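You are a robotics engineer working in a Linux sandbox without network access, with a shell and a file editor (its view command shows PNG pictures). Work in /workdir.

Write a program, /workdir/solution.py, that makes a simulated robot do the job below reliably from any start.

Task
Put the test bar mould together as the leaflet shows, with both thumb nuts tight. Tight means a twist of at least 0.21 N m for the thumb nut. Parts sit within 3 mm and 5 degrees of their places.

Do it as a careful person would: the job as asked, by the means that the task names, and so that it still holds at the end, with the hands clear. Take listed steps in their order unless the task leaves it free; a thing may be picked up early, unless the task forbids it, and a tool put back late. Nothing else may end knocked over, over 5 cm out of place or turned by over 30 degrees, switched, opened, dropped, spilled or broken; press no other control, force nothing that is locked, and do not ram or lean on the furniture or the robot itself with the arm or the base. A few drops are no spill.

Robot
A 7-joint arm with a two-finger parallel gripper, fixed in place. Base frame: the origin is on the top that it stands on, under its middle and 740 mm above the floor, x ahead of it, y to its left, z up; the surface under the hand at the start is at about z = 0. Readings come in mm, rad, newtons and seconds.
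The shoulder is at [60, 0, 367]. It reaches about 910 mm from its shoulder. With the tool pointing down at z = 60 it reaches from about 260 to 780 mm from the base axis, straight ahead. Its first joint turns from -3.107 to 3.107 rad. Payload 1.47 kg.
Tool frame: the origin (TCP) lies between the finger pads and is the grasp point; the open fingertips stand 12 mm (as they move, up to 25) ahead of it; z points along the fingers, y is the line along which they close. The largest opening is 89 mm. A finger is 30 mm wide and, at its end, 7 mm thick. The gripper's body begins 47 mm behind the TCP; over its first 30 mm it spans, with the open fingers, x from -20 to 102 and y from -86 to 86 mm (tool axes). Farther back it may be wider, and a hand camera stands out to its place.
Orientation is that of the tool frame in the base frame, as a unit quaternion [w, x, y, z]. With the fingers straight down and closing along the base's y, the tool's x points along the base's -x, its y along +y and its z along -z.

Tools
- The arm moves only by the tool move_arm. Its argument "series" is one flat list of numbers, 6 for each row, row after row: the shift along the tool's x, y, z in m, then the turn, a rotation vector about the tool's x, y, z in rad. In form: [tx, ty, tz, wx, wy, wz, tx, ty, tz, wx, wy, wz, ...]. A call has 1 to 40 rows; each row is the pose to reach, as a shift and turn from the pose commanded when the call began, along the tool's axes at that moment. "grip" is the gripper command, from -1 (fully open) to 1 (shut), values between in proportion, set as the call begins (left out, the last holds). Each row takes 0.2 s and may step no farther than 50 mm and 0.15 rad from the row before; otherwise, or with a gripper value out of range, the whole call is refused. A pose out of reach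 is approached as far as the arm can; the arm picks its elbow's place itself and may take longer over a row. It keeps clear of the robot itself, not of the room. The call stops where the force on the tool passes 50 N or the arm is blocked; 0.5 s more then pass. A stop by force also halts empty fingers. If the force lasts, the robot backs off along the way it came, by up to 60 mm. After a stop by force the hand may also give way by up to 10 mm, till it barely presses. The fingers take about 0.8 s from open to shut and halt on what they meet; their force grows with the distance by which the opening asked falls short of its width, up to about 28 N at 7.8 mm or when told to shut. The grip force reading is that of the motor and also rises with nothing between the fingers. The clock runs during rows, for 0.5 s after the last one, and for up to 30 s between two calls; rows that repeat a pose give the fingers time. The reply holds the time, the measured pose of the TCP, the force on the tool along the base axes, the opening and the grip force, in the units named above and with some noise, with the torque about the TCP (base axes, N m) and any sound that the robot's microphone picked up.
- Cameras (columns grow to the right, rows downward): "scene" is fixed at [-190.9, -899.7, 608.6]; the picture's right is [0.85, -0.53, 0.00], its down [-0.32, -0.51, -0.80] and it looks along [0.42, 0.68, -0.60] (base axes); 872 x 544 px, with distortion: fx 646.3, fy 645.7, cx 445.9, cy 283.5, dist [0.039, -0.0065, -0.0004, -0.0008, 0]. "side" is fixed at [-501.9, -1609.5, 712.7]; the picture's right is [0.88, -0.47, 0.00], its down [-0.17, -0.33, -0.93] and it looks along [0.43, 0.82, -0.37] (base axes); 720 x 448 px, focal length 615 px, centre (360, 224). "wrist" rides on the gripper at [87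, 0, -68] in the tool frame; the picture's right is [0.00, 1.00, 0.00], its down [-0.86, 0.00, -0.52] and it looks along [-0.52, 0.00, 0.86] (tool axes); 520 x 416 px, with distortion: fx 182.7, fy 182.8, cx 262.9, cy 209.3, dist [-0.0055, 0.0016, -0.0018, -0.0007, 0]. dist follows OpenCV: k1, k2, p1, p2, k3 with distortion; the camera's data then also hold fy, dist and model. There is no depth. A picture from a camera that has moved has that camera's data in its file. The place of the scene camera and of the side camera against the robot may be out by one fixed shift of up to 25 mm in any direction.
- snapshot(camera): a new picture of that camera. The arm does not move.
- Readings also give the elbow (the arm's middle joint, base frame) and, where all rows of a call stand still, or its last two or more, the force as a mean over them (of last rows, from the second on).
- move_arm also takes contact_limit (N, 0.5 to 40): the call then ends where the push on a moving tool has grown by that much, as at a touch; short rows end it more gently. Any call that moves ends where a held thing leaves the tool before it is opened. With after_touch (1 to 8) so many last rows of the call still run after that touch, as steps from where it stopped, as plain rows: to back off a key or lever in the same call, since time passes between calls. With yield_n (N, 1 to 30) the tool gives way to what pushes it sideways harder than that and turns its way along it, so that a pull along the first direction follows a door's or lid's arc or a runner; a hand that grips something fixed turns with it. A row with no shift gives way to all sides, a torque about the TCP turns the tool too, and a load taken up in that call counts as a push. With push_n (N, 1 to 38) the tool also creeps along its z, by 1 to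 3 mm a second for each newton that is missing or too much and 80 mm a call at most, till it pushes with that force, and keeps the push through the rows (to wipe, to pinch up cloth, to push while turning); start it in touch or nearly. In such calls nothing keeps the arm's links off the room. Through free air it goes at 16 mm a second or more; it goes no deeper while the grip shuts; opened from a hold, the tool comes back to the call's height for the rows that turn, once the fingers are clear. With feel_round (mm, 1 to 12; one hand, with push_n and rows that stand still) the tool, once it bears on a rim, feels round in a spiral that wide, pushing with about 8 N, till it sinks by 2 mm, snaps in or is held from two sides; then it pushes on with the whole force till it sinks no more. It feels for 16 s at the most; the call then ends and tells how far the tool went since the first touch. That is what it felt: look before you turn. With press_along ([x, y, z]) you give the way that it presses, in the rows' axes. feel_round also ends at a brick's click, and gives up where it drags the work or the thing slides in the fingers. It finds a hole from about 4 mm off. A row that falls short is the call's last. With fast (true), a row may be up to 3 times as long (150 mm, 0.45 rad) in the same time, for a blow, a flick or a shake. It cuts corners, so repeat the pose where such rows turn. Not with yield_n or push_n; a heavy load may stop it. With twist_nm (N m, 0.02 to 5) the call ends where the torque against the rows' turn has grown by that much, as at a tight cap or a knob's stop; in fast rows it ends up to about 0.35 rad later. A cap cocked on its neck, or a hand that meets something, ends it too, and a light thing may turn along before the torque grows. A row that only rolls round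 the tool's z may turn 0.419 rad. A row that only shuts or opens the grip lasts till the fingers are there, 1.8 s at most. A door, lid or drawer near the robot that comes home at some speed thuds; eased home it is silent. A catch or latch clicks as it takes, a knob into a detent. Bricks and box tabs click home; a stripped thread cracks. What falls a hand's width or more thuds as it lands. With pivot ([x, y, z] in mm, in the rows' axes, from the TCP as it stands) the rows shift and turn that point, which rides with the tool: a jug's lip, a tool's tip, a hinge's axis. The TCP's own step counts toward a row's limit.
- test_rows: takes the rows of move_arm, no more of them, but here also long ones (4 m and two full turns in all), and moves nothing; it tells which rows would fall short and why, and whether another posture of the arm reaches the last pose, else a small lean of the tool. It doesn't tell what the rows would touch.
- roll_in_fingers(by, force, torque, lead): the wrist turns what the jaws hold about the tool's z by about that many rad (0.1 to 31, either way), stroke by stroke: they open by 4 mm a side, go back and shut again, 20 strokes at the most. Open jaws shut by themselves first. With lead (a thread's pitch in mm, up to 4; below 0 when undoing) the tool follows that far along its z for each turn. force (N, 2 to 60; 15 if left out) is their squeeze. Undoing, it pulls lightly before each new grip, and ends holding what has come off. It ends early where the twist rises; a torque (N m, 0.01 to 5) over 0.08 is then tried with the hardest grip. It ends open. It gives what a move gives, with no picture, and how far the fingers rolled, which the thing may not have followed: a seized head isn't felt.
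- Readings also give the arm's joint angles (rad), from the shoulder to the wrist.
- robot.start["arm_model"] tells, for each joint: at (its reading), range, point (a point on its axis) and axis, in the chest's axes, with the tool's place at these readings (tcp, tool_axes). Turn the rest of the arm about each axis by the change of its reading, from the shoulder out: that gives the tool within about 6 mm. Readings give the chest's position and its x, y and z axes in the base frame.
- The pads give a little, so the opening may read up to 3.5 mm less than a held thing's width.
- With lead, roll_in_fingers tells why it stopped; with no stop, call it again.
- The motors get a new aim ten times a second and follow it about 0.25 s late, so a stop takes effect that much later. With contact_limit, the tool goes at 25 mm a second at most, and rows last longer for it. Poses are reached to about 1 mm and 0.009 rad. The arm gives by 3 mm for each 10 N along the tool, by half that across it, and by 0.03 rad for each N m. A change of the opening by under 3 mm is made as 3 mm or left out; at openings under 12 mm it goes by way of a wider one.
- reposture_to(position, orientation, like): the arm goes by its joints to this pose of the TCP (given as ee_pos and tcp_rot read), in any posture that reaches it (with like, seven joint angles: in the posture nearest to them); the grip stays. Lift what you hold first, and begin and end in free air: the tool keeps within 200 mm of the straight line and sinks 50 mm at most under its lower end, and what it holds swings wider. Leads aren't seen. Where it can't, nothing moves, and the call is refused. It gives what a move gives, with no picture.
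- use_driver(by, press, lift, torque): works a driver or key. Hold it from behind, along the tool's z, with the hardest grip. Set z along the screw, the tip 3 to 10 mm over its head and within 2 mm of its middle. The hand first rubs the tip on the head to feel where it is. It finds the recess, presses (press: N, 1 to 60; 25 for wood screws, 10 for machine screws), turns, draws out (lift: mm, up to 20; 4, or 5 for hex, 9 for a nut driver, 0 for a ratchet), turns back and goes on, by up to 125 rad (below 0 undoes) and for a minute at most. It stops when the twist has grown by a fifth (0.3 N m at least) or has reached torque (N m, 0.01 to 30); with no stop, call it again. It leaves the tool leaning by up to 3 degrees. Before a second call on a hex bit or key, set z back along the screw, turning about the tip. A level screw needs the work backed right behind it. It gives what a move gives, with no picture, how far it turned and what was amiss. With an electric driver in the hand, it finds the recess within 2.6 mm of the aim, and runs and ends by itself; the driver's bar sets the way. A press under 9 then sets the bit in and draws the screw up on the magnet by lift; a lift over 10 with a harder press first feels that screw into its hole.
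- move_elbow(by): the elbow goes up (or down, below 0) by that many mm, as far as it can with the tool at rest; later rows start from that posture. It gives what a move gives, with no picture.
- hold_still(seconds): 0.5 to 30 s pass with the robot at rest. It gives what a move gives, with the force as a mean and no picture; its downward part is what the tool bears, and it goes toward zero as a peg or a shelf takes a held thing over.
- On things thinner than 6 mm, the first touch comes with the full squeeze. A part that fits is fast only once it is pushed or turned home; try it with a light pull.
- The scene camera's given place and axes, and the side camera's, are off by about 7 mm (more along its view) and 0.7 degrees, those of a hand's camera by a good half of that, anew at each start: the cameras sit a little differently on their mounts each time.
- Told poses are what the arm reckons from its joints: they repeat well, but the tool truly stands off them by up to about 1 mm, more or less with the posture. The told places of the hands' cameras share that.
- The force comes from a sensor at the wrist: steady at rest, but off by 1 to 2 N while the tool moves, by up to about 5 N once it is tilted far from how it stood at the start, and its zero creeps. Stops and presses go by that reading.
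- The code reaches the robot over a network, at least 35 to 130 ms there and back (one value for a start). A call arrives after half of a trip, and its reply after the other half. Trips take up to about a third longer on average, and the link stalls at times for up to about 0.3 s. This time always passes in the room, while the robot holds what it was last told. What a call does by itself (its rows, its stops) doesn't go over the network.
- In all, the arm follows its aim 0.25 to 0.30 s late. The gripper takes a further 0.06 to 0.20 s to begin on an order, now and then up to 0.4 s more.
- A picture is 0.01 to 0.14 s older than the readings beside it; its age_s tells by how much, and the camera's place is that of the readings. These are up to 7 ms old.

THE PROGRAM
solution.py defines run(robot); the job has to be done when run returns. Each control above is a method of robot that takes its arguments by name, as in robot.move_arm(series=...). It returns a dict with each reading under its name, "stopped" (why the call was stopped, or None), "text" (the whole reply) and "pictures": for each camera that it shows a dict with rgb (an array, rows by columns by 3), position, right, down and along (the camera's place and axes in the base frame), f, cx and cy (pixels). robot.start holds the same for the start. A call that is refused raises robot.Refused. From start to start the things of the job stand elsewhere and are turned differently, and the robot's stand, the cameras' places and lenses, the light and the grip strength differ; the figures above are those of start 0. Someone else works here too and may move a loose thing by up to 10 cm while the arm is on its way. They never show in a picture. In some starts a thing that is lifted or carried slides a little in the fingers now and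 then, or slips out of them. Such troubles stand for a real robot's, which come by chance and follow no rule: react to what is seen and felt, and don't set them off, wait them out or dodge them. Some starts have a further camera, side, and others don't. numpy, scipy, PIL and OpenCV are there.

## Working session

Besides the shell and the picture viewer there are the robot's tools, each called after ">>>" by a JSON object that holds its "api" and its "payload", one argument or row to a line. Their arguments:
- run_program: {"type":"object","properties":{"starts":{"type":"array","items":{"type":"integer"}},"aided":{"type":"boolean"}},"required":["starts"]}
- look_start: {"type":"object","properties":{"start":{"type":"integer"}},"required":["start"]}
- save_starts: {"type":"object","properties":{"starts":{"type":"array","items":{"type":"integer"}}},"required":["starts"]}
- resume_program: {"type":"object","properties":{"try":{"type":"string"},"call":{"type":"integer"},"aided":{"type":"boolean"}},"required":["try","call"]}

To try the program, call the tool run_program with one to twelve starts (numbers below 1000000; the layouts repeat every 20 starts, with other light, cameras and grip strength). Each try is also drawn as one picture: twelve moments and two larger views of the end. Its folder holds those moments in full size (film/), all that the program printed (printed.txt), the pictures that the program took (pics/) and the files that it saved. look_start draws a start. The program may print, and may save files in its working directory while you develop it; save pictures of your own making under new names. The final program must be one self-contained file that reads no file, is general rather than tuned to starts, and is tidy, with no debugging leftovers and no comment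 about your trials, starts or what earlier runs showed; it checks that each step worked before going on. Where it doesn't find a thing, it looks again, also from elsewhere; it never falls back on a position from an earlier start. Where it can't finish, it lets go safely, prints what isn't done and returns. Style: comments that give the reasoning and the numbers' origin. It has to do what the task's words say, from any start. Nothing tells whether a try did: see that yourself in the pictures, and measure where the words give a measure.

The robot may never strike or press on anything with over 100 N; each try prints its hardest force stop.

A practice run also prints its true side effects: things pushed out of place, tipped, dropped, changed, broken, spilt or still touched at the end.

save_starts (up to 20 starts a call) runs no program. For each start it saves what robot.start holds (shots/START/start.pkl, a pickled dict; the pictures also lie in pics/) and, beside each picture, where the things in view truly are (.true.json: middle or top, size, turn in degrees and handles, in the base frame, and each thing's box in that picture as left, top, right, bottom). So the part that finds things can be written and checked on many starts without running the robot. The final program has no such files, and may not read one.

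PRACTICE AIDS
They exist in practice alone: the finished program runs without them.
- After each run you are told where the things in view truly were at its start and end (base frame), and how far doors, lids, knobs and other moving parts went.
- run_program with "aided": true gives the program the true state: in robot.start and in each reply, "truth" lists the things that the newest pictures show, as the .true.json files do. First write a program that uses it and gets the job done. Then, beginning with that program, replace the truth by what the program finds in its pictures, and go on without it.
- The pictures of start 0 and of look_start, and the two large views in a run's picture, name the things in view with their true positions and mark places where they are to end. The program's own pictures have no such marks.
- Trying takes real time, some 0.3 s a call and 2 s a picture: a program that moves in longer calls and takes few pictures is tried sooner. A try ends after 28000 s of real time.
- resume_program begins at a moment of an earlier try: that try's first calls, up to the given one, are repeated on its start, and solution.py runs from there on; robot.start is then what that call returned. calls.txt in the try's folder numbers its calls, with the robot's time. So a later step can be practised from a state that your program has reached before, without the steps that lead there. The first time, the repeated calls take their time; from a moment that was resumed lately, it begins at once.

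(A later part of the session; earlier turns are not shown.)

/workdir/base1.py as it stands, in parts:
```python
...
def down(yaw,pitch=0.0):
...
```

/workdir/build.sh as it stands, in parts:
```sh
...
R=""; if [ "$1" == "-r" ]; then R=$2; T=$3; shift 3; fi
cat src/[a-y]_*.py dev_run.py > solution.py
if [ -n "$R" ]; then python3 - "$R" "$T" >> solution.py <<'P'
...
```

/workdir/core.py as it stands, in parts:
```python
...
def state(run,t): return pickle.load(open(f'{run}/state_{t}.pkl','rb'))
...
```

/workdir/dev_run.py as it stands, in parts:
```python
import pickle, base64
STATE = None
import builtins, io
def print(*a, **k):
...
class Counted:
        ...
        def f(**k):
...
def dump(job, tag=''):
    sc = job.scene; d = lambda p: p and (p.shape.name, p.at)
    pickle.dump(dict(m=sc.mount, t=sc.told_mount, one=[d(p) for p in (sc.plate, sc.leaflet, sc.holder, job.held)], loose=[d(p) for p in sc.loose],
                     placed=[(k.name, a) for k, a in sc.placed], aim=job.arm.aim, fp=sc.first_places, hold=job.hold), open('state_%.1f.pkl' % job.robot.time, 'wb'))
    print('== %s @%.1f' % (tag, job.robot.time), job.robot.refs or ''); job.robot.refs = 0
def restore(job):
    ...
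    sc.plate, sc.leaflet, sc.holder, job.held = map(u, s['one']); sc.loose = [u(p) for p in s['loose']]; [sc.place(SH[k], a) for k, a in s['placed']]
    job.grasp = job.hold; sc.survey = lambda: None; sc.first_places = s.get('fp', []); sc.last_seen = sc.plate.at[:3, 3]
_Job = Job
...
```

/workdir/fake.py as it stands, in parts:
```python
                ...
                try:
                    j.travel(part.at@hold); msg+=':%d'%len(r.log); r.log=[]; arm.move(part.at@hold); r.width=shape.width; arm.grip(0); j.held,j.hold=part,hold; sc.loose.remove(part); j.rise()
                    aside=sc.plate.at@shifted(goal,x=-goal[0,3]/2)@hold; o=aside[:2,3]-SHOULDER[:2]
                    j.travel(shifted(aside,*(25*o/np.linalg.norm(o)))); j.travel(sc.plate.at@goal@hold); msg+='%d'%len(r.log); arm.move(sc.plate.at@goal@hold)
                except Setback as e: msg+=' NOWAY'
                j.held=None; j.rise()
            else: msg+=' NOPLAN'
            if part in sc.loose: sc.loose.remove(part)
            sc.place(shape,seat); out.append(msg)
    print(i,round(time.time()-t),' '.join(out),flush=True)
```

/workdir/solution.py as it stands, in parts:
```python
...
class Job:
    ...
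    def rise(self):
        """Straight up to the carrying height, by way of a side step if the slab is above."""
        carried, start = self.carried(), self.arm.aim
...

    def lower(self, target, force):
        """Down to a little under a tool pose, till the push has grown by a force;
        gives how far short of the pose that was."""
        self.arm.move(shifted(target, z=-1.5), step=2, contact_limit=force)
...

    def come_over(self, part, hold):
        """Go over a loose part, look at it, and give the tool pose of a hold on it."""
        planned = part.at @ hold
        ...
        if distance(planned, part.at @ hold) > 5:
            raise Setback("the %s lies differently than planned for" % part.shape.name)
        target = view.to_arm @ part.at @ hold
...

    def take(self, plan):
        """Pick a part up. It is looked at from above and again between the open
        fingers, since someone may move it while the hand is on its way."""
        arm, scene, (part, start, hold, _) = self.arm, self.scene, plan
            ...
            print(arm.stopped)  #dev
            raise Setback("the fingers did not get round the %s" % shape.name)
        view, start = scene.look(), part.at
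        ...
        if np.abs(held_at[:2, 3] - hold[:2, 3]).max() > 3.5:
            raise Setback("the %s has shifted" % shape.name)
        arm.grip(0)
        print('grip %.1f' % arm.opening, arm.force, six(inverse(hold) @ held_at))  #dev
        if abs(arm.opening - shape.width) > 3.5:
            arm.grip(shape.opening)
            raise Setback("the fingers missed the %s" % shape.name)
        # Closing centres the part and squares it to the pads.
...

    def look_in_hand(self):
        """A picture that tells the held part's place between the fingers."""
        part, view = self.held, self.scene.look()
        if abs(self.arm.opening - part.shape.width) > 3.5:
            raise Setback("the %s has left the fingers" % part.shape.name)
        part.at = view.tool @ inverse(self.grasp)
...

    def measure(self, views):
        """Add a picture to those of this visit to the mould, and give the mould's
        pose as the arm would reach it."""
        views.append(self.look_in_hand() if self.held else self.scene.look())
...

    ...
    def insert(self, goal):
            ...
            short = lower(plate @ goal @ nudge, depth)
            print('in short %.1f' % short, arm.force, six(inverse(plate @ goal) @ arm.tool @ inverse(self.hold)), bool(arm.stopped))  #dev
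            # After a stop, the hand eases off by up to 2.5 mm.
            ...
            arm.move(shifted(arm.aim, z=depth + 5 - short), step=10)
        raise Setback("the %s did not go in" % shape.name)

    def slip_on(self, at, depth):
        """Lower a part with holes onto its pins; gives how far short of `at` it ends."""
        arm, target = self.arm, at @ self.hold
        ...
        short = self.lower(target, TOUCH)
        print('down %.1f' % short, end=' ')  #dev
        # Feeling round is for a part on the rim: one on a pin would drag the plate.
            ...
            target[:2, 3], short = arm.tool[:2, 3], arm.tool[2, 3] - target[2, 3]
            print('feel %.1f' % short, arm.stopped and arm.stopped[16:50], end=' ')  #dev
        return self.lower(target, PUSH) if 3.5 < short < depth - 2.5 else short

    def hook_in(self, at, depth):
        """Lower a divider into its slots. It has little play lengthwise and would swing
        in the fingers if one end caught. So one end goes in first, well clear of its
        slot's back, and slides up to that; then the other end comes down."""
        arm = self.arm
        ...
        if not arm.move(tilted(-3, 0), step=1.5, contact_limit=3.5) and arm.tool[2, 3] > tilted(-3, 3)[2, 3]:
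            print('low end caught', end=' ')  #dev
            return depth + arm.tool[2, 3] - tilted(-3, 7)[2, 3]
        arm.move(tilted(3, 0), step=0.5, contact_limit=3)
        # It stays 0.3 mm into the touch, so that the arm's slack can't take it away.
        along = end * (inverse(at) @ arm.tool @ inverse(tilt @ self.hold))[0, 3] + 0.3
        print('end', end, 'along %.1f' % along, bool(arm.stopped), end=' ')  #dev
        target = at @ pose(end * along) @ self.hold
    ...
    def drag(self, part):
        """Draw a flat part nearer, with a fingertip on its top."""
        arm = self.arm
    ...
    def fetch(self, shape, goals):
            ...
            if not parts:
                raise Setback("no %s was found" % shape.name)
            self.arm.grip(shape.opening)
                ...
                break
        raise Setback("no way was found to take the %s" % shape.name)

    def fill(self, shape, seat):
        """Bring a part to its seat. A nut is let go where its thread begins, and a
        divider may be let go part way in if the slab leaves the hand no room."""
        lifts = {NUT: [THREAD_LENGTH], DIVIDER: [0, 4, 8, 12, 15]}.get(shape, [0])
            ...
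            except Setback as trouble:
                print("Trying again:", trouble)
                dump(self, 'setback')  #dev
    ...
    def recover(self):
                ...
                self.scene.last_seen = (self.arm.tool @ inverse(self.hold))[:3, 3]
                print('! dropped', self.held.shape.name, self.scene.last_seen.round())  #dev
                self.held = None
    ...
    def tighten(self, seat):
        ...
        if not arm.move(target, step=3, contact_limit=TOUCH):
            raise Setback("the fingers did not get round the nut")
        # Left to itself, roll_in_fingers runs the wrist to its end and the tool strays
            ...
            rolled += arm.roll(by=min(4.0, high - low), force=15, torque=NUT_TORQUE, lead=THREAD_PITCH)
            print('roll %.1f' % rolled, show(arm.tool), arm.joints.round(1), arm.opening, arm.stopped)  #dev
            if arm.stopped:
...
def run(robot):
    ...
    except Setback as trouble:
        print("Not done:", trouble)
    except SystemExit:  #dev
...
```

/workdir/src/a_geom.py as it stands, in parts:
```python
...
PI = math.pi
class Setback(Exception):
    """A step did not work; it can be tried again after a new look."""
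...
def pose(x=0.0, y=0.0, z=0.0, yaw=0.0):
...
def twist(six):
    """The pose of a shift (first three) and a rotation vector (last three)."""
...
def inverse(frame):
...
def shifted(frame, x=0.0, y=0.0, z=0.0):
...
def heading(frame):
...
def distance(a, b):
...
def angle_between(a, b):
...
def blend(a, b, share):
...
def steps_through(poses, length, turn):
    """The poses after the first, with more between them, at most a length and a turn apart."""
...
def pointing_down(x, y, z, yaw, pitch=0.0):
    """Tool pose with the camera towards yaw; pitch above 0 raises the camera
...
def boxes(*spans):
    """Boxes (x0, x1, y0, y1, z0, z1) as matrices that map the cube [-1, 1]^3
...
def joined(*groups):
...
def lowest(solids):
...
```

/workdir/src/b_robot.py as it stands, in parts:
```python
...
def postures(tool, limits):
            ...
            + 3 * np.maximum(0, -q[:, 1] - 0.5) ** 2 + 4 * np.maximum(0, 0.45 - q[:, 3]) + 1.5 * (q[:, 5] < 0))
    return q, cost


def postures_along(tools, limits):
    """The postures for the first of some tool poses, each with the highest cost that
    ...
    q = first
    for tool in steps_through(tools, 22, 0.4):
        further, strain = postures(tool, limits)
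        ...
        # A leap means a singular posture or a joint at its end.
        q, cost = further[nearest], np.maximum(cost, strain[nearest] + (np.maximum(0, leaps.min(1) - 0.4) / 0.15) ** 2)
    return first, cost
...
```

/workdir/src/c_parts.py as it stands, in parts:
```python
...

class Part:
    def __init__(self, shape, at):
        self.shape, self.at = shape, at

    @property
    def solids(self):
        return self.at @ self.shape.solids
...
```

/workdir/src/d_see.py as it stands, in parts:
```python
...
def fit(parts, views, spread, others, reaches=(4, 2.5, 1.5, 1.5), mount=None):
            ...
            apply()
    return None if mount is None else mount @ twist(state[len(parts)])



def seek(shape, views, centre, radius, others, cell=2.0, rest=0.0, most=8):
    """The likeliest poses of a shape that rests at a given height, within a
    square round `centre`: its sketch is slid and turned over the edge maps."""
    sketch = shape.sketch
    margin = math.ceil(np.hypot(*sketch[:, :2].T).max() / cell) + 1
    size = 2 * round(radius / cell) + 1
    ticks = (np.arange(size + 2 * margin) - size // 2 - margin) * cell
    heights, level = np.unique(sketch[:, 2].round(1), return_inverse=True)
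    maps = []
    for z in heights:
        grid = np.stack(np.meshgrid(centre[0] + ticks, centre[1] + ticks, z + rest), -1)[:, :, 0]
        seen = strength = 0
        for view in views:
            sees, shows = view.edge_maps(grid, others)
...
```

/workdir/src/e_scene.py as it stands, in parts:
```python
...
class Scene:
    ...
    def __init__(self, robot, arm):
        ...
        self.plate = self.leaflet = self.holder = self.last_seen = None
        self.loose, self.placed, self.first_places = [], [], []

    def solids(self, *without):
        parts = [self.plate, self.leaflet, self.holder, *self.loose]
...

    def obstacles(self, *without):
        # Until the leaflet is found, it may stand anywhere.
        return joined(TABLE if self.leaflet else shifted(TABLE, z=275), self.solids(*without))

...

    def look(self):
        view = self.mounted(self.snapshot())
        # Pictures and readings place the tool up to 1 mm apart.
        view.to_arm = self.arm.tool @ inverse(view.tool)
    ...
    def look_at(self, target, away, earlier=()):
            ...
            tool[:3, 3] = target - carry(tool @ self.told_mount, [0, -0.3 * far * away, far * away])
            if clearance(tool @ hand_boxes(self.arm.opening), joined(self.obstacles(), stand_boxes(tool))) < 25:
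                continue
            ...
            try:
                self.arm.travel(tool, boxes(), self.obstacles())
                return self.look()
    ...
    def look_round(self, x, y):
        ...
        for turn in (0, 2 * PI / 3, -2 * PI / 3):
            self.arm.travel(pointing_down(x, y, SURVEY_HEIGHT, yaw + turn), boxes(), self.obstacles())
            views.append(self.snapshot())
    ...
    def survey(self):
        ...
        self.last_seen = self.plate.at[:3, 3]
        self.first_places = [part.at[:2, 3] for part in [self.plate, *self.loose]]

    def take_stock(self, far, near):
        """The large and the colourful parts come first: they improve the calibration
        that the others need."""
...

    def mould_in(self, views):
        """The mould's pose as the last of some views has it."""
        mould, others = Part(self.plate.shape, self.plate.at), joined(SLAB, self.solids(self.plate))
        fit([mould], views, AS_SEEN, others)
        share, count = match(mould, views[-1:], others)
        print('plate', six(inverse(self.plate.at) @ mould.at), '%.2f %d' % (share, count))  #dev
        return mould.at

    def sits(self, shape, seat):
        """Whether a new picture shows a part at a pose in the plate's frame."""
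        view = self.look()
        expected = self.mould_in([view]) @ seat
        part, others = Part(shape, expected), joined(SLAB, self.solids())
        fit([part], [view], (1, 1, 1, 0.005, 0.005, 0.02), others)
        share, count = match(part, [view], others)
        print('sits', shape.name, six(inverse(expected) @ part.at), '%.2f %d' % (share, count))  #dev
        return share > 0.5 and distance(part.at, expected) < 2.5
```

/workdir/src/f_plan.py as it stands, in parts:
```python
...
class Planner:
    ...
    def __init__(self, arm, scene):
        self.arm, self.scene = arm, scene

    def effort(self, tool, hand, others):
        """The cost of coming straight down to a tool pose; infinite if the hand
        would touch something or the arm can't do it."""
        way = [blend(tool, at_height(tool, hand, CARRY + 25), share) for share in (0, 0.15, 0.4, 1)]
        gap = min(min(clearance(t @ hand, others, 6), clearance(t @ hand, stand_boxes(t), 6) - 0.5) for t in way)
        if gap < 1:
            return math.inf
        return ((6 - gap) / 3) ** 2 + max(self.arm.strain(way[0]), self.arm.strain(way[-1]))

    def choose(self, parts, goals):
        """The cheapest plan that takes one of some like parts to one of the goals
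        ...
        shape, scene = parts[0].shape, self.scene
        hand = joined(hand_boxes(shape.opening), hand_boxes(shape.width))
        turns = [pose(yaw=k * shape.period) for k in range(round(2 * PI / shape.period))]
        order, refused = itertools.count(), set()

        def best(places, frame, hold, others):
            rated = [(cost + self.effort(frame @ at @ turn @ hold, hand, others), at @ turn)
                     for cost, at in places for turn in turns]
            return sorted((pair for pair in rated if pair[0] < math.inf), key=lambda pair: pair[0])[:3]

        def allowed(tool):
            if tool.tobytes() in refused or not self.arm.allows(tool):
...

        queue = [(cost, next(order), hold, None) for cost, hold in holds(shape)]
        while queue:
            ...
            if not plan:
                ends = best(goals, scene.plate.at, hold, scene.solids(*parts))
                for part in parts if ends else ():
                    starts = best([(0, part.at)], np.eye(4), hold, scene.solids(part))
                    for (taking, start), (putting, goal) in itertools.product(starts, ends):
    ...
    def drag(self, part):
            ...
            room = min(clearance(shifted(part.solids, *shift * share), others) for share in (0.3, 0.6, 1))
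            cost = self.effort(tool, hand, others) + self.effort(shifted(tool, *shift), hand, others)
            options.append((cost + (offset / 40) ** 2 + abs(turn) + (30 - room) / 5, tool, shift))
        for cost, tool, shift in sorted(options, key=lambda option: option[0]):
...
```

```bash
cd /workdir; python3 - <<'E'
s=open('src/d_see.py').read()
s=s.replace('''    return None if mount is None else mount @ twist(state[len(parts)])

''','''    return None if mount is None else mount @ twist(state[len(parts)])


def refit(part, views, spread, others, starts, good):
    """Fit a part from the first of some poses and, unless a `good` share of its
    edges then match, from the others too. Gives the share at the best pose."""
    tried = []
    for part.at in starts:
        fit([part], views, spread, others)
        share, count = match(part, views, others)
        # Few visible samples can match by chance, and the first pose is the likeliest.
        tried.append((share * count / (count + 8) + 0.05 * (not tried), share, part.at))
        if tried[0][1] > good:
            break
    _, share, part.at = max(tried, key=lambda entry: entry[0])
    return share
''')
open('src/d_see.py','w').write(s)

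s=open('src/c_parts.py').read()
s=s.replace('''class Part:
    def __init__(self, shape, at):
        self.shape, self.at = shape, at
''','''class Part:
    """A thing at a pose; `home` is where it was found."""

    def __init__(self, shape, at):
        self.shape, self.at, self.home = shape, at, at
''')
open('src/c_parts.py','w').write(s)

s=open('src/e_scene.py').read()
s=s.replace('''    def look(self):
        view = self.mounted(self.snapshot())
''','''    def look(self, past_load=True):
        view = self.mounted(self.snapshot())
        if past_load and len(self.arm.load):
            view.mask(view.tool @ self.arm.load)
''')
s=s.replace("clearance(tool @ hand_boxes(self.arm.opening), joined(self.obstacles(), stand_boxes(tool))) < 25","clearance(tool @ self.arm.carried(), joined(self.obstacles(), stand_boxes(tool))) < 25")
s=s.replace("self.arm.travel(tool, boxes(), self.obstacles())","self.arm.travel(self.obstacles(), tool)")
s=s.replace("self.arm.travel(pointing_down(x, y, SURVEY_HEIGHT, yaw + turn), boxes(), self.obstacles())","self.arm.travel(self.obstacles(), pointing_down(x, y, SURVEY_HEIGHT, yaw + turn))")
s=s.replace('''    def obstacles(self, *without):
        # Until the leaflet is found, it may stand anywhere.
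        return joined(TABLE if self.leaflet else shifted(TABLE, z=275), self.solids(*without))''','''    def obstacles(self):
        # Until the leaflet is found, it may stand anywhere.
        return joined(TABLE if self.leaflet else shifted(TABLE, z=275), self.solids())''')
a=s.index("    def mould_in(self, views):")
s=s[:a]+'''    def mould_in(self, views):
        """The mould's pose as some views have it. It stands loose, so it may have slid."""
        mould, others = Part(self.plate.shape, self.plate.at), joined(SLAB, self.solids(self.plate))
        slides = [pose(x, y, 0, yaw) for x, y, yaw in itertools.product((0, -5, 5), (0, -5, 5), (0, -0.05, 0.05))]
        share = refit(mould, views, AS_SEEN, others, self.plate.at @ slides, 0.7)
        print('plate', six(inverse(self.plate.at) @ mould.at), '%.2f %d' % match(mould, views[-1:], others))  #dev
        if share < 0.55:
            self.mould_in_doubt = True
            raise Setback("the mould is not where it was")
        if distance(self.plate.at, mould.at) > 3 or angle_between(self.plate.at, mould.at) > 0.02:
            self.plate.at = pose(*mould.at[:2, 3], 0, heading(mould.at))
        return mould.at

    def find_mould_again(self):
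        views, old = self.look_twice(self.plate.at[:3, 3], 280), self.plate.at
        mould, others = Part(self.plate.shape, old), joined(SLAB, self.solids(self.plate))
        found = seek(PLATE, views, old[:2, 3], 130, others) if views else []
        # The outline leaves a half turn open; the nearer heading is the likelier.
        starts = [min(at, at @ pose(yaw=PI), key=lambda at: angle_between(at, old)) for at in found]
        if refit(mould, views, ON_TABLE, others, [old] + starts, 0.8) < 0.55:
            raise Setback("the mould was not found again")
        print('mould again', show(old), show(mould.at))  #dev
        self.plate.at, self.mould_in_doubt = mould.at, False

    def sits(self, part, seat, views):
        """Whether some views show a part at a pose in the plate's frame. If it is
        found higher up or aslant, it is moved there; if not at all, taken as lost."""
        expected = self.mould_in(views) @ seat
        starts = [expected @ twist([0, 0, lift, 0, tilt, 0]) for lift in range(0, 33, 4)
                  for tilt in (0, 0.08, -0.08, 0.16, -0.16) if abs(tilt) * part.shape.length / 2 < lift + 2]
        share = refit(part, views, (1, 1, 1, 0.005, 0.01, 0.02), joined(SLAB, self.solids(part)), starts, 0.75)
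        print('sits', part.shape.name, six(inverse(expected) @ part.at), '%.2f' % share)  #dev
        # The task allows 3 mm and 0.087 rad.
        return share > 0.5 and distance(part.at, expected) < 2.5 and angle_between(part.at, expected) < 0.06
'''
s=s.replace("        self.loose, self.placed, self.first_places = [], [], []\n","        self.loose, self.placed, self.first_places = [], [], []\n        self.mould_in_doubt = False\n")
s=s.replace('''        """Whether some views show a part at a pose in the plate's frame. If it is
        found higher up or aslant, it is moved there; if not at all, taken as lost."""''','''        """Whether some views show a part at a pose in the plate's frame. It is also
        looked for higher up and aslant, where it may have stuck."""''')
s=s.replace('''        self.first_places = [part.at[:2, 3] for part in [self.plate, *self.loose]]
''','''        self.first_places = [part.at[:2, 3] for part in [self.plate, *self.loose]]
        for part in self.loose:
            part.home = part.at
''')
open('src/e_scene.py','w').write(s)

s=open('src/f_plan.py').read()
s=s.replace('''        self.arm, self.scene = arm, scene

''','''        self.arm, self.scene = arm, scene
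        self.shunned = []  # tool poses at which a part did not go in

''')
s=s.replace('''    def effort(self, tool, hand, others):
        """The cost of coming straight down to a tool pose; infinite if the hand
        would touch something or the arm can't do it."""
        way = [blend(tool, at_height(tool, hand, CARRY + 25), share) for share in (0, 0.15, 0.4, 1)]
        gap = min(min(clearance(t @ hand, others, 6), clearance(t @ hand, stand_boxes(t), 6) - 0.5) for t in way)
        if gap < 1:
            return math.inf
        return ((6 - gap) / 3) ** 2 + max(self.arm.strain(way[0]), self.arm.strain(way[-1]))
''','''    def effort(self, tool, hand, others, *onward):
        """The cost of coming straight down to a tool pose and going on from there;
        infinite if the hand would touch something or the arm can't do it."""
        top = at_height(tool, hand, CARRY + 25)
        way = [blend(tool, top, share) for share in (0, 0.15, 0.4, 1)] + steps_through([tool, *onward], 40, 0.3)
        gap = min(min(clearance(t @ hand, others, 6), clearance(t @ hand, stand_boxes(t), 6) - 0.5) for t in way)
        if gap < 1:
            return math.inf
        failed = sum(distance(tool, other) < 20 and angle_between(tool, other) < 0.2 for other in self.shunned)
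        return ((6 - gap) / 3) ** 2 + self.arm.strain(top, tool, *onward) + 4 * failed
''')
s=s.replace('''        turns = [pose(yaw=k * shape.period) for k in range(round(2 * PI / shape.period))]
        order, refused = itertools.count(), set()

        def best(places, frame, hold, others):
            rated = [(cost + self.effort(frame @ at @ turn @ hold, hand, others), at @ turn)
                     for cost, at in places for turn in turns]
            return sorted((pair for pair in rated if pair[0] < math.inf), key=lambda pair: pair[0])[:3]

''','''        order, refused = itertools.count(), set()

''')
s=s.replace("        hand = joined(hand_boxes(shape.opening), hand_boxes(shape.width))\n","")
s=s.replace("ends = best(goals, scene.plate.at, hold, scene.solids(*parts))","ends = self.best_places(shape, goals, scene.plate.at, hold, scene.solids(*parts))")
s=s.replace("starts = best([(0, part.at)], np.eye(4), hold, scene.solids(part))","starts = self.best_places(shape, [(0, part.at)], np.eye(4), hold, scene.solids(part))")
s=s.replace('''    def choose(self, parts, goals):''','''    def best_places(self, shape, places, frame, hold, others):
        """Of some places (cost, pose in a frame) and the turns that leave a shape the
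        same, the three that are easiest to reach with a hold."""
        hand = joined(hand_boxes(shape.opening), hand_boxes(shape.width))
        turns = [pose(yaw=k * shape.period) for k in range(round(2 * PI / shape.period))]
        rated = [(cost + self.effort(frame @ at @ turn @ hold, hand, others), at @ turn)
                 for cost, at in places for turn in turns]
        return sorted((pair for pair in rated if pair[0] < math.inf), key=lambda pair: pair[0])[:3]

    def choose(self, parts, goals):''')
s=s.replace('''            cost = self.effort(tool, hand, others) + self.effort(shifted(tool, *shift), hand, others)
''','''            cost = self.effort(tool, hand, others, shifted(tool, *shift))
''')
s+='''
    def stroke(self, seat):
        """The tool poses between which to roll a nut: upright, with the fingertips 3 mm
        over its seat, and as far apart as the arm has room for."""
        hand, others, options = hand_boxes(NUT.opening), self.scene.solids(), []
        for yaw, length in itertools.product(np.arange(12) * PI / 6, (2.8, 2.0, 1.2)):
            start = self.scene.plate.at @ seat @ pointing_down(0, 0, 3 + tip_ahead(NUT.width), yaw)
            end = start @ pose(yaw=length)
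            options.append((self.effort(start, hand, others, end) - length, start, end))
        cost, start, end = min(options, key=lambda option: option[0])
        print('stroke %.1f' % cost, show(start), show(end))  #dev
        if cost == math.inf:
            raise Setback("the hand has no room to turn the nut")
        return start, end
'''
open('src/f_plan.py','w').write(s)
E
cat > src/g_job.py <<'E'

# ------------------------------------------------------------------- the job

# How far a held part may seem off in its own axes: the camera's place is good to
# about 1 mm, and the part can slide and swing between the pads.
IN_HAND = (1, 1.5, 1, 0.002, 0.015, 0.003)
# Larger slides and swings between the pads, in the tool frame, to search from.
SLIDES = [twist([x, 0, z, 0, swing, 0]) for z, x, swing in
          itertools.product((0, 3, 6, 9), (0, -4, 4, -8, 8), (0, -0.1, 0.1))]
# The height at which each kind first meets the mould on its way down.
ENTRY = {BAR: STUD_TOP, STRAP: STUD_TOP, NUT: STUD_TOP - 1.5, DIVIDER: PLATE_TOP + BAR_HEIGHT,
         BLOCK: PLATE_TOP + BAR_HEIGHT}
# Chamfers catch an error of about a millimetre. If a part does not go in, it is
# tried again, then turned a little, then that much to each side.
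NUDGES = ([pose(), pose(), pose(yaw=0.015), pose(yaw=-0.015)]
          + [pose(1.3 * math.cos(a), 1.3 * math.sin(a)) for a in (0, PI, PI / 2, -PI / 2)])
# Forces in N: a first touch, and a push that beats the friction on a pin.
TOUCH, PUSH = 5.0, 13.0
# Twists in N m. The task asks for 0.21; a third more covers the sensor's error.
TIGHT, TWIST_STOP = 0.28, 0.32
RUN_DOWN = 2 * PI * THREAD_LENGTH / THREAD_PITCH


class Job:
    def __init__(self, robot):
        self.arm = Arm(robot)
        self.robot = robot  #dev
        self.scene = Scene(robot, self.arm)
        self.planner = Planner(self.arm, self.scene)
        # The held part and its plan, and the tool's pose in its frame: as it was
        # grasped, and as last seen.
        self.held = self.plan = self.grasp = self.hold = None
        self.attempts, self.rolled = 0, 0.0

    def note_hold(self, part, hold=None):
        self.held, self.hold = part, hold
        self.arm.load = inverse(hold) @ part.shape.solids if part else boxes()

    def over(self, tool, height=CARRY):
        return at_height(tool, self.arm.carried(), height)

    def travel(self, *line):
        """Go to the carrying height over the first of some tool poses, ready to go through them."""
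        self.arm.travel(self.scene.obstacles(), self.over(line[0]), *line)

    def rise(self):
        """Straight up to the carrying height, by way of a side step if the slab is above."""
        start = self.arm.aim
        low, top = shifted(start, z=27), self.over(start, max(CARRY, lowest(start @ self.arm.carried())))
        for reach, way in itertools.product((0, 25, 50, 90), np.arange(8) * PI / 4):
            x, y = reach * math.cos(way), reach * math.sin(way)
            corners = [low, shifted(low, x, y), shifted(top, x, y)]
            if all(clearance(tool @ self.arm.load, SLAB) > 4 for tool in steps_through(corners, 15, 1)):
                self.arm.move(*(corners if reach else [top]), step=15)
                return

    def lower(self, target, force):
        """Down to a little under a tool pose, till the push has grown by a force;
        gives how far short of the pose that was."""
        self.arm.move(shifted(target, z=-1.5), step=2, contact_limit=force)
        return self.arm.tool[2, 3] - target[2, 3]

    # ---- taking and putting down

    def come_over(self, part, hold):
        """Go over a loose part, look at it, and give the tool pose of a hold on it."""
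        planned = part.at @ hold
        self.travel(planned)
        view = self.scene.look()
        self.scene.confirm(view, part)
        if distance(planned, part.at @ hold) > 5:
            raise Setback("the %s lies differently than planned for" % part.shape.name)
        target = view.to_arm @ part.at @ hold
        self.arm.move(self.over(target), self.over(target, max(50, part.at[2, 3] + part.shape.height + 10)), step=15)
        return target

    def take(self, plan):
        """Pick a part up. It is looked at from above and again between the open
        fingers, since someone may move it while the hand is on its way."""
        arm, scene, (part, start, hold, _) = self.arm, self.scene, plan
        shape, part.at = part.shape, start
        if not arm.move(self.come_over(part, hold), step=5, contact_limit=6):
            print(arm.stopped)  #dev
            raise Setback("the fingers did not get round the %s" % shape.name)
        view, start = scene.look(), part.at
        scene.confirm(view, part, AS_SEEN)
        held_at = inverse(part.at) @ view.tool
        part.at = shifted(start, *(part.at - start)[:2, 3])
        if np.abs(held_at[:2, 3] - hold[:2, 3]).max() > 3.5:
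            raise Setback("the %s has shifted" % shape.name)
        arm.grip(0)
        print('grip %.1f' % arm.opening, arm.force, six(inverse(hold) @ held_at))  #dev
        if abs(arm.opening - shape.width) > 3.5:
            arm.grip(shape.opening)
            raise Setback("the fingers missed the %s" % shape.name)
        # Closing centres the part and squares it to the pads.
        self.plan, self.attempts = plan, 0
        self.grasp = shifted(hold, *(held_at - hold)[:3, 3] * [1, 0, 1])
        self.note_hold(part, self.grasp)
        scene.loose.remove(part)
        self.rise()

    def check_grip(self):
        part = self.held
        if abs(self.arm.opening - part.shape.width) > 3.5:
            self.scene.last_seen = (self.arm.tool @ inverse(self.hold))[:3, 3]
            print('! dropped', part.shape.name, self.scene.last_seen.round(), self.arm.opening)  #dev
            self.note_hold(None)
            raise Setback("the %s has left the fingers" % part.shape.name)

    def look_in_hand(self):
        """A picture that tells the held part's place between the fingers."""
        self.check_grip()
        part, view = self.held, self.scene.look(past_load=False)
        share = refit(part, [view], IN_HAND, boxes(), view.tool @ SLIDES @ inverse(self.grasp), 0.88)
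        print('hand', six(self.grasp @ inverse(view.tool) @ part.at), '%.2f %d' % match(part, [view], boxes()), end=' ')  #dev
        if share < 0.5:
            raise Setback("the %s can't be made out between the fingers" % part.shape.name)
        self.note_hold(part, inverse(part.at) @ view.tool)
        if distance(self.grasp, self.hold) > 2.5:
            self.grasp = self.hold
        view.mask(part.solids)
        return view

    def release(self, at):
        """Let go of the held part, which is now at a pose, and give it."""
        part = self.held
        self.arm.grip(part.shape.opening)
        self.note_hold(None)
        part.at = at
        self.scene.loose.append(part)
        self.rise()
        return part

    def set_down(self, places):
        """Put the held part at the easiest of some places in the plate's frame."""
        scene, part = self.scene, self.held
        for _, place in self.planner.best_places(part.shape, places, scene.plate.at, self.hold, scene.solids()):
            at = scene.plate.at @ place
            self.travel(at @ self.hold)
            with contextlib.suppress(Setback):
                self.look_in_hand()
            self.check_grip()
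            self.arm.move(shifted(at @ self.hold, z=25), step=15)
            if self.lower(shifted(at @ self.hold, z=-2), TOUCH) < 6:
                self.release(at)
                return
            self.rise()
        raise Setback("no place was found to put the %s down" % part.shape.name)

    def put_back(self):
        """A divider goes back into its holder, since it stands nowhere else."""
        part = self.held
        spare = [] if part.shape is DIVIDER else self.planner.spare_places(part)
        self.set_down([(0, inverse(self.scene.plate.at) @ part.home)] + spare)

    def drag(self, part):
        """Draw a flat part nearer, with a fingertip on its top."""
        arm = self.arm
        arm.grip(0)
        hold, shift = self.planner.drag(part)
        print('drag', show(part.at), six(hold), shift.round())  #dev
        if self.lower(shifted(self.come_over(part, hold), z=-3), TOUCH) < 7:
            # The arm gives about 2 mm under the 9 N or so that hold the part.
            pressing = shifted(arm.aim, z=-2.5)
            arm.move(pressing, shifted(pressing, *shift), step=8)
            print('drawn', show(arm.tool), arm.force, arm.stopped)  #dev
        self.rise()
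        arm.grip(FULL_OPENING)
        self.scene.lose(part, shifted(part.at, *shift))

    def fetch(self, shape, goals):
        """Take a part so that it can go to one of the goals. One that lies badly for
        this is first moved to a better place."""
        scene = self.scene
        for _ in range(4):
            scene.search()
            # One that is stuck in the mould is in the way of any other.
            parts = [part for part in scene.lying(shape) if part.at[2, 3] > PLATE_TOP - 3] or scene.lying(shape)
            if not parts:
                raise Setback("no %s was found" % shape.name)
            self.arm.grip(shape.opening)
            plan = self.planner.choose(parts, goals)
            if plan:
                self.take(plan)
                return
            plan = shape is not DIVIDER and self.planner.choose(parts, self.planner.spare_places(parts[0]))
            if plan:
                self.take(plan)
                self.set_down([(0, plan.goal)])
            elif shape in (BAR, STRAP):
                self.drag(min(parts, key=lambda part: np.linalg.norm(part.at[:3, 3] - SHOULDER)))
            else:
                break
        raise Setback("no way was found to take the %s" % shape.name)

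    # ---- putting in

    def measure(self, views):
        """Add a picture to those of this visit to the mould, and give the mould's
        pose as the arm would reach it."""
        views.append(self.look_in_hand())
        return views[-1].to_arm @ self.scene.mould_in([views[0], views[-1]][:len(views)])

    def insert(self, goal):
        """Lower the held part to a pose in the plate's frame, at or over its seat. The
        first look is from over the plate's middle, where edges show on both sides,
        and a little farther from the robot, where the arm has more room."""
        arm, shape, views = self.arm, self.held.shape, []
        aside = self.scene.plate.at @ shifted(goal, x=-goal[0, 3]) @ self.hold
        outward = aside[:2, 3] - SHOULDER[:2]
        arm.travel(self.scene.obstacles(), self.over(shifted(aside, *(25 * outward / np.linalg.norm(outward)))))
        plate, depth = self.measure(views), ENTRY[shape] - goal[2, 3]
        self.travel(plate @ goal @ self.hold)
        for nudge in NUDGES:
            arm.move(plate @ pose(z=depth + 5) @ goal @ self.hold, step=10)
            plate = self.measure(views)
            lower = self.hook_in if shape is DIVIDER else self.slip_on
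            short = lower(plate @ goal @ nudge, depth)
            print('in short %.1f' % short, arm.force, six(inverse(plate @ goal) @ arm.tool @ inverse(self.hold)), bool(arm.stopped))  #dev
            self.check_grip()
            # After a stop, the hand eases off by up to 2.5 mm.
            if short < min(4, depth / 2.4):
                return
            arm.move(shifted(arm.aim, z=depth + 5 - short), step=10)
        raise Setback("the %s did not go in" % shape.name)

    def slip_on(self, at, depth):
        """Lower a part with holes onto its pins; gives how far short of `at` it ends."""
        arm, target = self.arm, at @ self.hold
        arm.move(shifted(target, z=depth + 4))
        short = self.lower(target, TOUCH)
        print('down %.1f' % short, end=' ')  #dev
        # Feeling round is for a part on the rim: one on a pin would drag the plate.
        if short > depth - 2.5:
            arm.feel(3, PUSH - 3)
            target[:2, 3], short = arm.tool[:2, 3], arm.tool[2, 3] - target[2, 3]
            print('feel %.1f' % short, arm.stopped and arm.stopped[16:50], end=' ')  #dev
        return self.lower(target, PUSH) if 3.5 < short < depth - 2.5 else short

    def hook_in(self, at, depth):
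        """Lower a divider into its slots. It has little play lengthwise and would swing
        in the fingers if one end caught. So one end goes in first, well clear of its
        slot's back, and slides up to that; then the other end comes down."""
        arm, hand, others = self.arm, hand_boxes(DIVIDER.width), self.scene.solids()

        def tilted(end, along, up, share=1.0):
            # Tilted by 0.11 rad, the ends are 14 mm apart in height; the low one goes 7 mm in.
            corner = pose(end * DIVIDER.length / 2, 0, 7)
            tilt = corner @ twist([0, 0, 0, 0, 0.11 * end * share, 0]) @ inverse(corner)
            return at @ pose(end * along, 0, depth - 7 + up) @ tilt @ self.hold

        ends = sorted((1, -1), key=lambda end: self.planner.effort(tilted(end, 0, 0), hand, others))
        end = next((end for end in ends if arm.can_move(tilted(end, -3, 11), tilted(end, -3, 0),
                                                        tilted(end, 2, 0), at @ self.hold)), None)
        if end is None:
            arm.shunned.append(arm.joints)
            raise Setback("the arm has no room to tilt the divider")
        arm.move(tilted(end, -3, 11), step=10)
        if not arm.move(tilted(end, -3, 0), step=1.5, contact_limit=3.5):
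            caught = (arm.tool - tilted(end, -3, 0))[2, 3]
            if caught > 3:
                print('low end caught', end=' ')  #dev
                return depth - 7 + caught
        arm.move(tilted(end, 3, 0), step=0.5, contact_limit=3)
        # It stays 0.3 mm into the touch, so that the arm's slack can't take it away.
        along = end * at[:3, 0] @ (arm.tool - tilted(end, 0, 0))[:3, 3] + 0.3
        print('end', end, 'along %.1f' % along, bool(arm.stopped), end=' ')  #dev
        arm.move(*[tilted(end, along, 0, share) for share in np.linspace(5 / 6, 0, 6)], contact_limit=4)
        print('level', bool(arm.stopped), end=' ')  #dev
        return self.lower(at @ pose(end * along) @ self.hold, TOUCH + 2)

    def fill(self, shape, seat):
        """Bring a part to its seat. A nut is let go where its thread begins, and a
        divider may be let go part way in if the slab leaves the hand no room."""
        scene = self.scene
        lifts = {NUT: [THREAD_LENGTH], DIVIDER: [0, 4, 8, 12, 15]}.get(shape, [0])
        goals = [(z / 3, pose(z=z) @ seat) for z in lifts]
        if self.held and self.attempts >= 2:
            # Twice is enough with one hold; another may do better.
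            self.planner.shunned.append(scene.plate.at @ self.plan.goal @ self.plan.hold)
            self.attempts = 0
            self.put_back()
        if not self.held:
            self.fetch(shape, goals)
        self.attempts += 1
        self.insert(self.plan.goal)
        rest = goals[0][1]
        part = self.release(scene.plate.at @ rest)
        if not (scene.sits(part, rest, [scene.look()]) or scene.sits(part, rest, scene.look_twice(part.at[:3, 3], 170))):
            raise Setback("the %s does not sit in its place" % shape.name)
        scene.loose.remove(part)
        scene.place(shape, seat)

    def tighten(self, seat):
        """Screw a nut down, stroke by stroke, till the wrist measures the twist.
        The strokes are plain rows, which keep the tool on the stud's axis."""
        arm, scene = self.arm, self.scene
        arm.grip(NUT.opening)
        line = self.planner.stroke(seat)
        self.travel(*line)
        view = scene.look()
        stud = view.to_arm @ scene.mould_in([view]) @ seat
        start, end = (shifted(tool, *(stud - scene.plate.at @ seat)[:3, 3]) for tool in line)
        arm.move(self.over(start))
        if not arm.move(start, step=4, contact_limit=TOUCH):
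            raise Setback("the fingers did not get round the nut")
        twisted = 0.0
        while twisted < TIGHT:
            if self.rolled > 2.2 * RUN_DOWN:
                raise Setback("the nut turns on and on")
            arm.move(start, turn=0.41)
            zero = arm.torque[2]
            arm.grip(0)
            print('grip %.1f' % arm.opening, arm.force, '%.2f' % (arm.torque[2] - zero), end=' ')  #dev
            if abs(arm.opening - NUT.width) > 3.5:
                raise Setback("the fingers missed the nut")
            # A stop takes 0.3 s, so the pace is slow wherever the nut may be nearly down.
            quick = self.rolled < RUN_DOWN - 6 and twisted < 0.1
            arm.move(end, turn=0.41 if quick else 0.08, twist_nm=TWIST_STOP / 2 if quick else TWIST_STOP)
            self.rolled += max(0.5, angle_between(start, arm.tool))
            print('roll %.1f' % self.rolled, show(arm.tool), arm.force, '%.2f' % (arm.torque[2] - zero), arm.stopped, end=' ')  #dev
            if arm.stopped:
                # A stop lets the arm's spring relax; this winds it up again.
                arm.move(arm.aim @ pose(yaw=0.03))
            twisted = arm.torque[2] - zero
            print('%.2f' % twisted)  #dev
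            arm.grip(NUT.opening)
        self.rise()

    # ---- the whole

    def recover(self):
        """Get the hand back into free air, and the mould's place right."""
        if self.held:
            self.arm.grip(0)
            with contextlib.suppress(Setback):
                self.check_grip()
        elif self.arm.opening < NUT.opening and self.rolled:
            self.arm.grip(NUT.opening)
        self.rise()
        if self.scene.mould_in_doubt:
            self.scene.find_mould_again()

    def persist(self, step, *arguments):
        """Do a step, and again after each setback."""
        self.arm.shunned, self.planner.shunned, self.rolled = [], [], 0.0
        for attempt in range(10):
            try:
                if attempt:
                    self.recover()
                return step(*arguments)
            except Setback as trouble:
                print("Trying again:", trouble)
                dump(self, 'setback')  #dev
        raise Setback("gave up after ten attempts")

    def assemble(self):
        scene = self.scene
        scene.survey()
        for shape, places in seats():
            # Seats near the robot are the hardest, so they get the choice of parts.
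            for seat in sorted(places, key=lambda at: (scene.plate.at @ at)[0, 3]):
                if any(k is shape and distance(at, seat) < 5 for k, at in scene.placed):  #dev
                    if shape is NUT and scene.placed[-1][1][0, 3] == seat[0, 3] and 'tighten' in TAG: self.persist(self.tighten, seat)  #dev
                    continue  #dev
                dump(self, shape.name)  #dev
                self.persist(self.fill, shape, seat)
                if shape is NUT:
                    dump(self, 'tighten')  #dev
                    self.persist(self.tighten, seat)
        print("Done.")


def run(robot):
    job = Job(robot)
    try:
        job.assemble()
    except Setback as trouble:
        print("Not done:", trouble)
    except SystemExit:  #dev
        pass  #dev
E
python3 - <<'E'
s=open('dev_run.py').read()
s=s.replace("STATE = None","STATE = None; TAG = ''")
s=s.replace("fp=sc.first_places, hold=job.hold)","fp=sc.first_places, hold=job.hold, tag=tag, plan=job.plan and tuple(job.plan)[1:])")
s=s.replace("d = lambda p: p and (p.shape.name, p.at)","d = lambda p: p and (p.shape.name, p.at)")
s=s.replace("    job.grasp = job.hold;","    global TAG; TAG = s.get('tag', ''); job.note_hold(job.held, job.hold); job.plan = s.get('plan') and Plan(job.held, *s['plan'])\n    job.grasp = job.hold;")
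open('dev_run.py','w').write(s)
s=open('fake.py').read()
s=s.replace("j.held,j.hold=part,hold;","j.note_hold(part,hold);").replace("j.held=None;","j.note_hold(None);").replace("j.travel(shifted(aside,*(25*o/np.linalg.norm(o))));","arm.travel(sc.obstacles(),j.over(shifted(aside,*(25*o/np.linalg.norm(o)))));").replace("x=-goal[0,3]/2","x=-goal[0,3]")
s=s.replace("            sc.place(shape,seat); out","            sc.place(shape,seat)\n            if shape is NUT:\n                with contextlib.redirect_stdout(io.StringIO()) as f: a,b=j.planner.stroke(seat)\n                msg+=' s%s/%.1f'%(f.getvalue().split()[1],angle_between(a,b))\n            out")
open('fake.py','w').write(s)
E
./build.sh; (timeout 550 python3 fake.py 7 14 4 > o1.txt 2>&1 & timeout 550 python3 fake.py 1 0 5 > o2.txt 2>&1; wait); cat o1.txt o2.txt
```

```text
1685 solution.py
7 132 bar1:22 bar3:34 div11:46 div4:51 div4:11 div3:12 div2:11 blo3:31 blo4:11 blo3:11 str3:12 str2:12 nut1:12 s1.3/2.8 nut0:12 s-0.2/2.8
14 134 bar1:22 bar6:39 div12:25 div4:42 div4:11 div3:12 div2:11 blo2:21 blo3:11 blo3:11 str2:32 str6:14 nut0:43 s-0.3/2.8 nut1:12 s1.3/2.8
4 105 bar1:22 bar4:36 div1:32 div3:21 div2:11 div2:11 div2:11 blo1:11 blo2:11 blo2:11 str2:12 str6:23 nut0:22 s-1.8/2.8 nut1:22 s1.3/2.8
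1 117 bar1:22 bar0:13 div9:61 div2:11 div2:11 div3:11 div4:11 blo2:12 blo3:11 blo4:22 str3:12 str2:13 nut1:22 s1.3/2.8 nut0:34 s-1.8/2.8
0 75 bar1:21 bar5:13 div1:41 div2:22 div2:11 div2:11 div2:12 blo1:12 blo2:22 blo2:31 str2:21 str2:12 nut0:21 s-1.8/2.8 nut0:22 s-1.7/2.8
5 63 bar2:22 bar6:47 div1:21 div2:11 div2:11 div2:12 div2:22 blo1:13 blo1:22 blo2:22 str2:22 str NOPLAN nut0:12 s-1.8/2.8 nut0:12 s-1.8/2.8
```

```bash
cd /workdir; python3 -m cProfile -s tottime fake.py 7 2>&1 | head -22 | cut -c1-130
```

```text
7 186 bar1:22 bar3:34 div11:46 div4:51 div4:11 div3:12 div2:11 blo3:31 blo4:11 blo3:11 str3:12 str2:12 nut1:12 s1.3/2.8 nut0:12 s-
         49066563 function calls (48922704 primitive calls) in 186.645 seconds

   Ordered by: internal time

   ncalls  tottime  percall  cumtime  percall filename:lineno(function)
    41639   30.558    0.001   85.294    0.002 b_robot.py:67(postures)
    33299   28.194    0.001   28.194    0.001 {built-in method scipy.spatial._distance_pybind.cdist_euclidean}
  1396369   18.308    0.000   18.308    0.000 {method 'reduce' of 'numpy.ufunc' objects}
   625453   13.665    0.000   14.838    0.000 b_robot.py:43(about)
   297155   10.526    0.000   14.493    0.000 _index_tricks_impl.py:344(__getitem__)
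    41763   10.114    0.000   19.558    0.000 b_robot.py:55(forward)
    94683    8.530    0.000   28.473    0.000 a_geom.py:108(clearance)
    33665    4.754    0.000    4.754    0.000 {method 'argmin' of 'numpy.ndarray' objects}
   549464    4.552    0.000   10.336    0.000 _linalg.py:2623(norm)
    88856    4.175    0.000   15.146    0.000 a_geom.py:43(untwist)
    81802    4.167    0.000    8.767    0.000 numeric.py:1556(cross)
    89118    2.885    0.000    5.649    0.000 numeric.py:2373(isclose)
   111077    2.408    0.000    6.819    0.000 a_geom.py:94(boxes)
     8103    2.053    0.000  133.223    0.016 b_robot.py:107(postures_along)
  3278907    1.771    0.000    1.771    0.000 {built-in method numpy.array}
    88872    1.661    0.000    3.152    0.000 _linalg.py:557(inv)
```

```bash
cd /workdir; python3 - <<'E'
s=open('src/b_robot.py').read()
s=s.replace("    return q, cost\n\n\ndef postures_along","    usable = cost < cost.min(initial=0 if not len(q) else math.inf) + 15\n    return q[usable], cost[usable]\n\n\ndef postures_along").replace("cost.min(initial=0 if not len(q) else math.inf) + 15","cost.min(initial=math.inf) + 15")
s=s.replace("steps_through(tools, 22, 0.4)","steps_through(tools, 28, 0.4)").replace("leaps.min(1) - 0.4) / 0.15","leaps.min(1) - 0.45) / 0.18")
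open('src/b_robot.py','w').write(s)
s=open('src/f_plan.py').read()
s=s.replace('''        rated = [(cost + self.effort(frame @ at @ turn @ hold, hand, others), at @ turn)
                 for cost, at in places for turn in turns]
        return sorted((pair for pair in rated if pair[0] < math.inf), key=lambda pair: pair[0])[:3]
''','''        options = [(cost + self.arm.strain(frame @ at @ turn @ hold), cost, at @ turn)
                   for cost, at in places for turn in turns]
        rated = []
        # The strain at the place itself is quick to reckon, and the effort is never less.
        for least, cost, at in sorted(options, key=lambda option: option[0]):
            if least < min([effort + 1 for effort, _ in rated], default=math.inf):
                rated.append((cost + self.effort(frame @ at @ hold, hand, others), at))
        return sorted((pair for pair in rated if pair[0] < math.inf), key=lambda pair: pair[0])[:3]
''')
open('src/f_plan.py','w').write(s)
E
./build.sh; (timeout 550 python3 fake.py 7  > o1.txt 2>&1 & timeout 550 python3 fake.py 0 > o2.txt 2>&1; wait); cat o1.txt o2.txt
```

```text
1691 solution.py
7 123 bar1:22 bar3:34 div11:33 div4:42 div4:87 div3:11 div2:12 blo3:21 blo4:11 blo3:11 str3:12 str2:12 nut1:12 s1.3/2.8 nut0:12 s-0.2/2.8
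0 59 bar1:21 bar5:13 div1:41 div2:21 div2:11 div2:11 div2:12 blo1:12 blo2:22 blo2:61 str2:21 str2:12 nut0:11 s-1.8/2.8 nut0:22 s-1.7/2.8
```

```bash
cd /workdir; python3 -m cProfile -s cumtime fake.py 7 2>&1 | grep -E "robot.py|plan.py|job.py|geom.py" | head -22 | cut -c1-130
```

```text
       14    0.086    0.006  158.214   11.301 f_plan.py:67(choose)
     3013    0.350    0.000  157.324    0.052 f_plan.py:53(best_places)
     9755    0.199    0.000  133.902    0.014 f_plan.py:42(effort)
    17766    1.465    0.000  118.719    0.007 b_robot.py:108(postures_along)
    17604    0.537    0.000  118.144    0.007 b_robot.py:204(strain)
    39725   30.481    0.001   84.217    0.002 b_robot.py:67(postures)
    49279    0.643    0.000   29.833    0.001 f_plan.py:47(<genexpr>)
    82050    7.121    0.000   24.092    0.000 a_geom.py:108(clearance)
    39885   10.280    0.000   19.537    0.000 b_robot.py:55(forward)
   596995   13.516    0.000   14.633    0.000 b_robot.py:43(about)
    61690    0.574    0.000   13.940    0.000 a_geom.py:75(blend)
    68810    3.273    0.000   11.802    0.000 a_geom.py:43(untwist)
    27647    0.152    0.000    6.882    0.000 a_geom.py:79(steps_through)
    42392    0.705    0.000    6.337    0.000 b_robot.py:37(stand_boxes)
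   100377    2.121    0.000    5.991    0.000 a_geom.py:94(boxes)
    51703    0.284    0.000    3.223    0.000 a_geom.py:104(joined)
       42    0.001    0.000    2.782    0.066 b_robot.py:264(travel)
   246150    0.409    0.000    2.715    0.000 a_geom.py:111(<genexpr>)
    68826    0.150    0.000    2.622    0.000 a_geom.py:47(inverse)
       36    0.001    0.000    2.339    0.065 b_robot.py:284(take_route)
     6808    0.060    0.000    2.255    0.000 a_geom.py:71(angle_between)
        2    0.002    0.001    2.190    1.095 f_plan.py:123(stroke)
```

```bash
cd /workdir; python3 - <<'E'
s=open('src/f_plan.py').read()
a=s.index("        queue = [(cost, next(order), hold, None)"); b=s.index("        return None\n")
s=s[:a]+'''        # A plan is filled in step by step: the hold, the goal, the part.
        queue = [(cost, next(order), Plan(None, None, hold, None)) for cost, hold in holds(shape)]
        while queue:
            cost, _, plan = heapq.heappop(queue)
            steps = []
            if plan.goal is None:
                steps = [(more, plan._replace(goal=goal)) for more, goal in
                         self.best_places(shape, goals, scene.plate.at, plan.hold, scene.solids(*parts))]
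            elif plan.part is None:
                steps = [(more, plan._replace(part=part, start=start)) for part in parts for more, start in
                         self.best_places(shape, [(0, part.at)], np.eye(4), plan.hold, scene.solids(part))]
            elif allowed(scene.plate.at @ plan.goal @ plan.hold) and allowed(plan.start @ plan.hold):
                print('plan %.1f' % cost, show(plan.start), six(inverse(pointing_down(0, 0, 0, 0)) @ plan.hold), show(plan.goal), len(refused))  #dev
                return plan
            for more, step in steps:
                heapq.heappush(queue, (cost + more, next(order), step))
'''+s[b:]
s=s.replace("same, the three that are easiest","same, those that are easiest").replace("return sorted((pair for pair in rated if pair[0] < math.inf), key=lambda pair: pair[0])[:3]","return sorted((pair for pair in rated if pair[0] < math.inf), key=lambda pair: pair[0])[:2]")
open('src/f_plan.py','w').write(s)
E
./build.sh; (timeout 550 python3 fake.py 7  > o1.txt 2>&1 & timeout 550 python3 fake.py 0 > o2.txt 2>&1; wait); cat o1.txt o2.txt
```

```text
1695 solution.py
7 62 bar1:22 bar3:34 div11:33 div4:42 div4:87 div3:11 div2:12 blo3:21 blo4:11 blo3:11 str3:12 str2:12 nut1:12 s1.3/2.8 nut0:12 s-0.2/2.8
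0 46 bar1:21 bar5:13 div1:41 div2:21 div2:11 div2:11 div2:12 blo1:12 blo2:22 blo2:61 str2:21 str2:12 nut0:11 s-1.8/2.8 nut0:22 s-1.7/2.8
```

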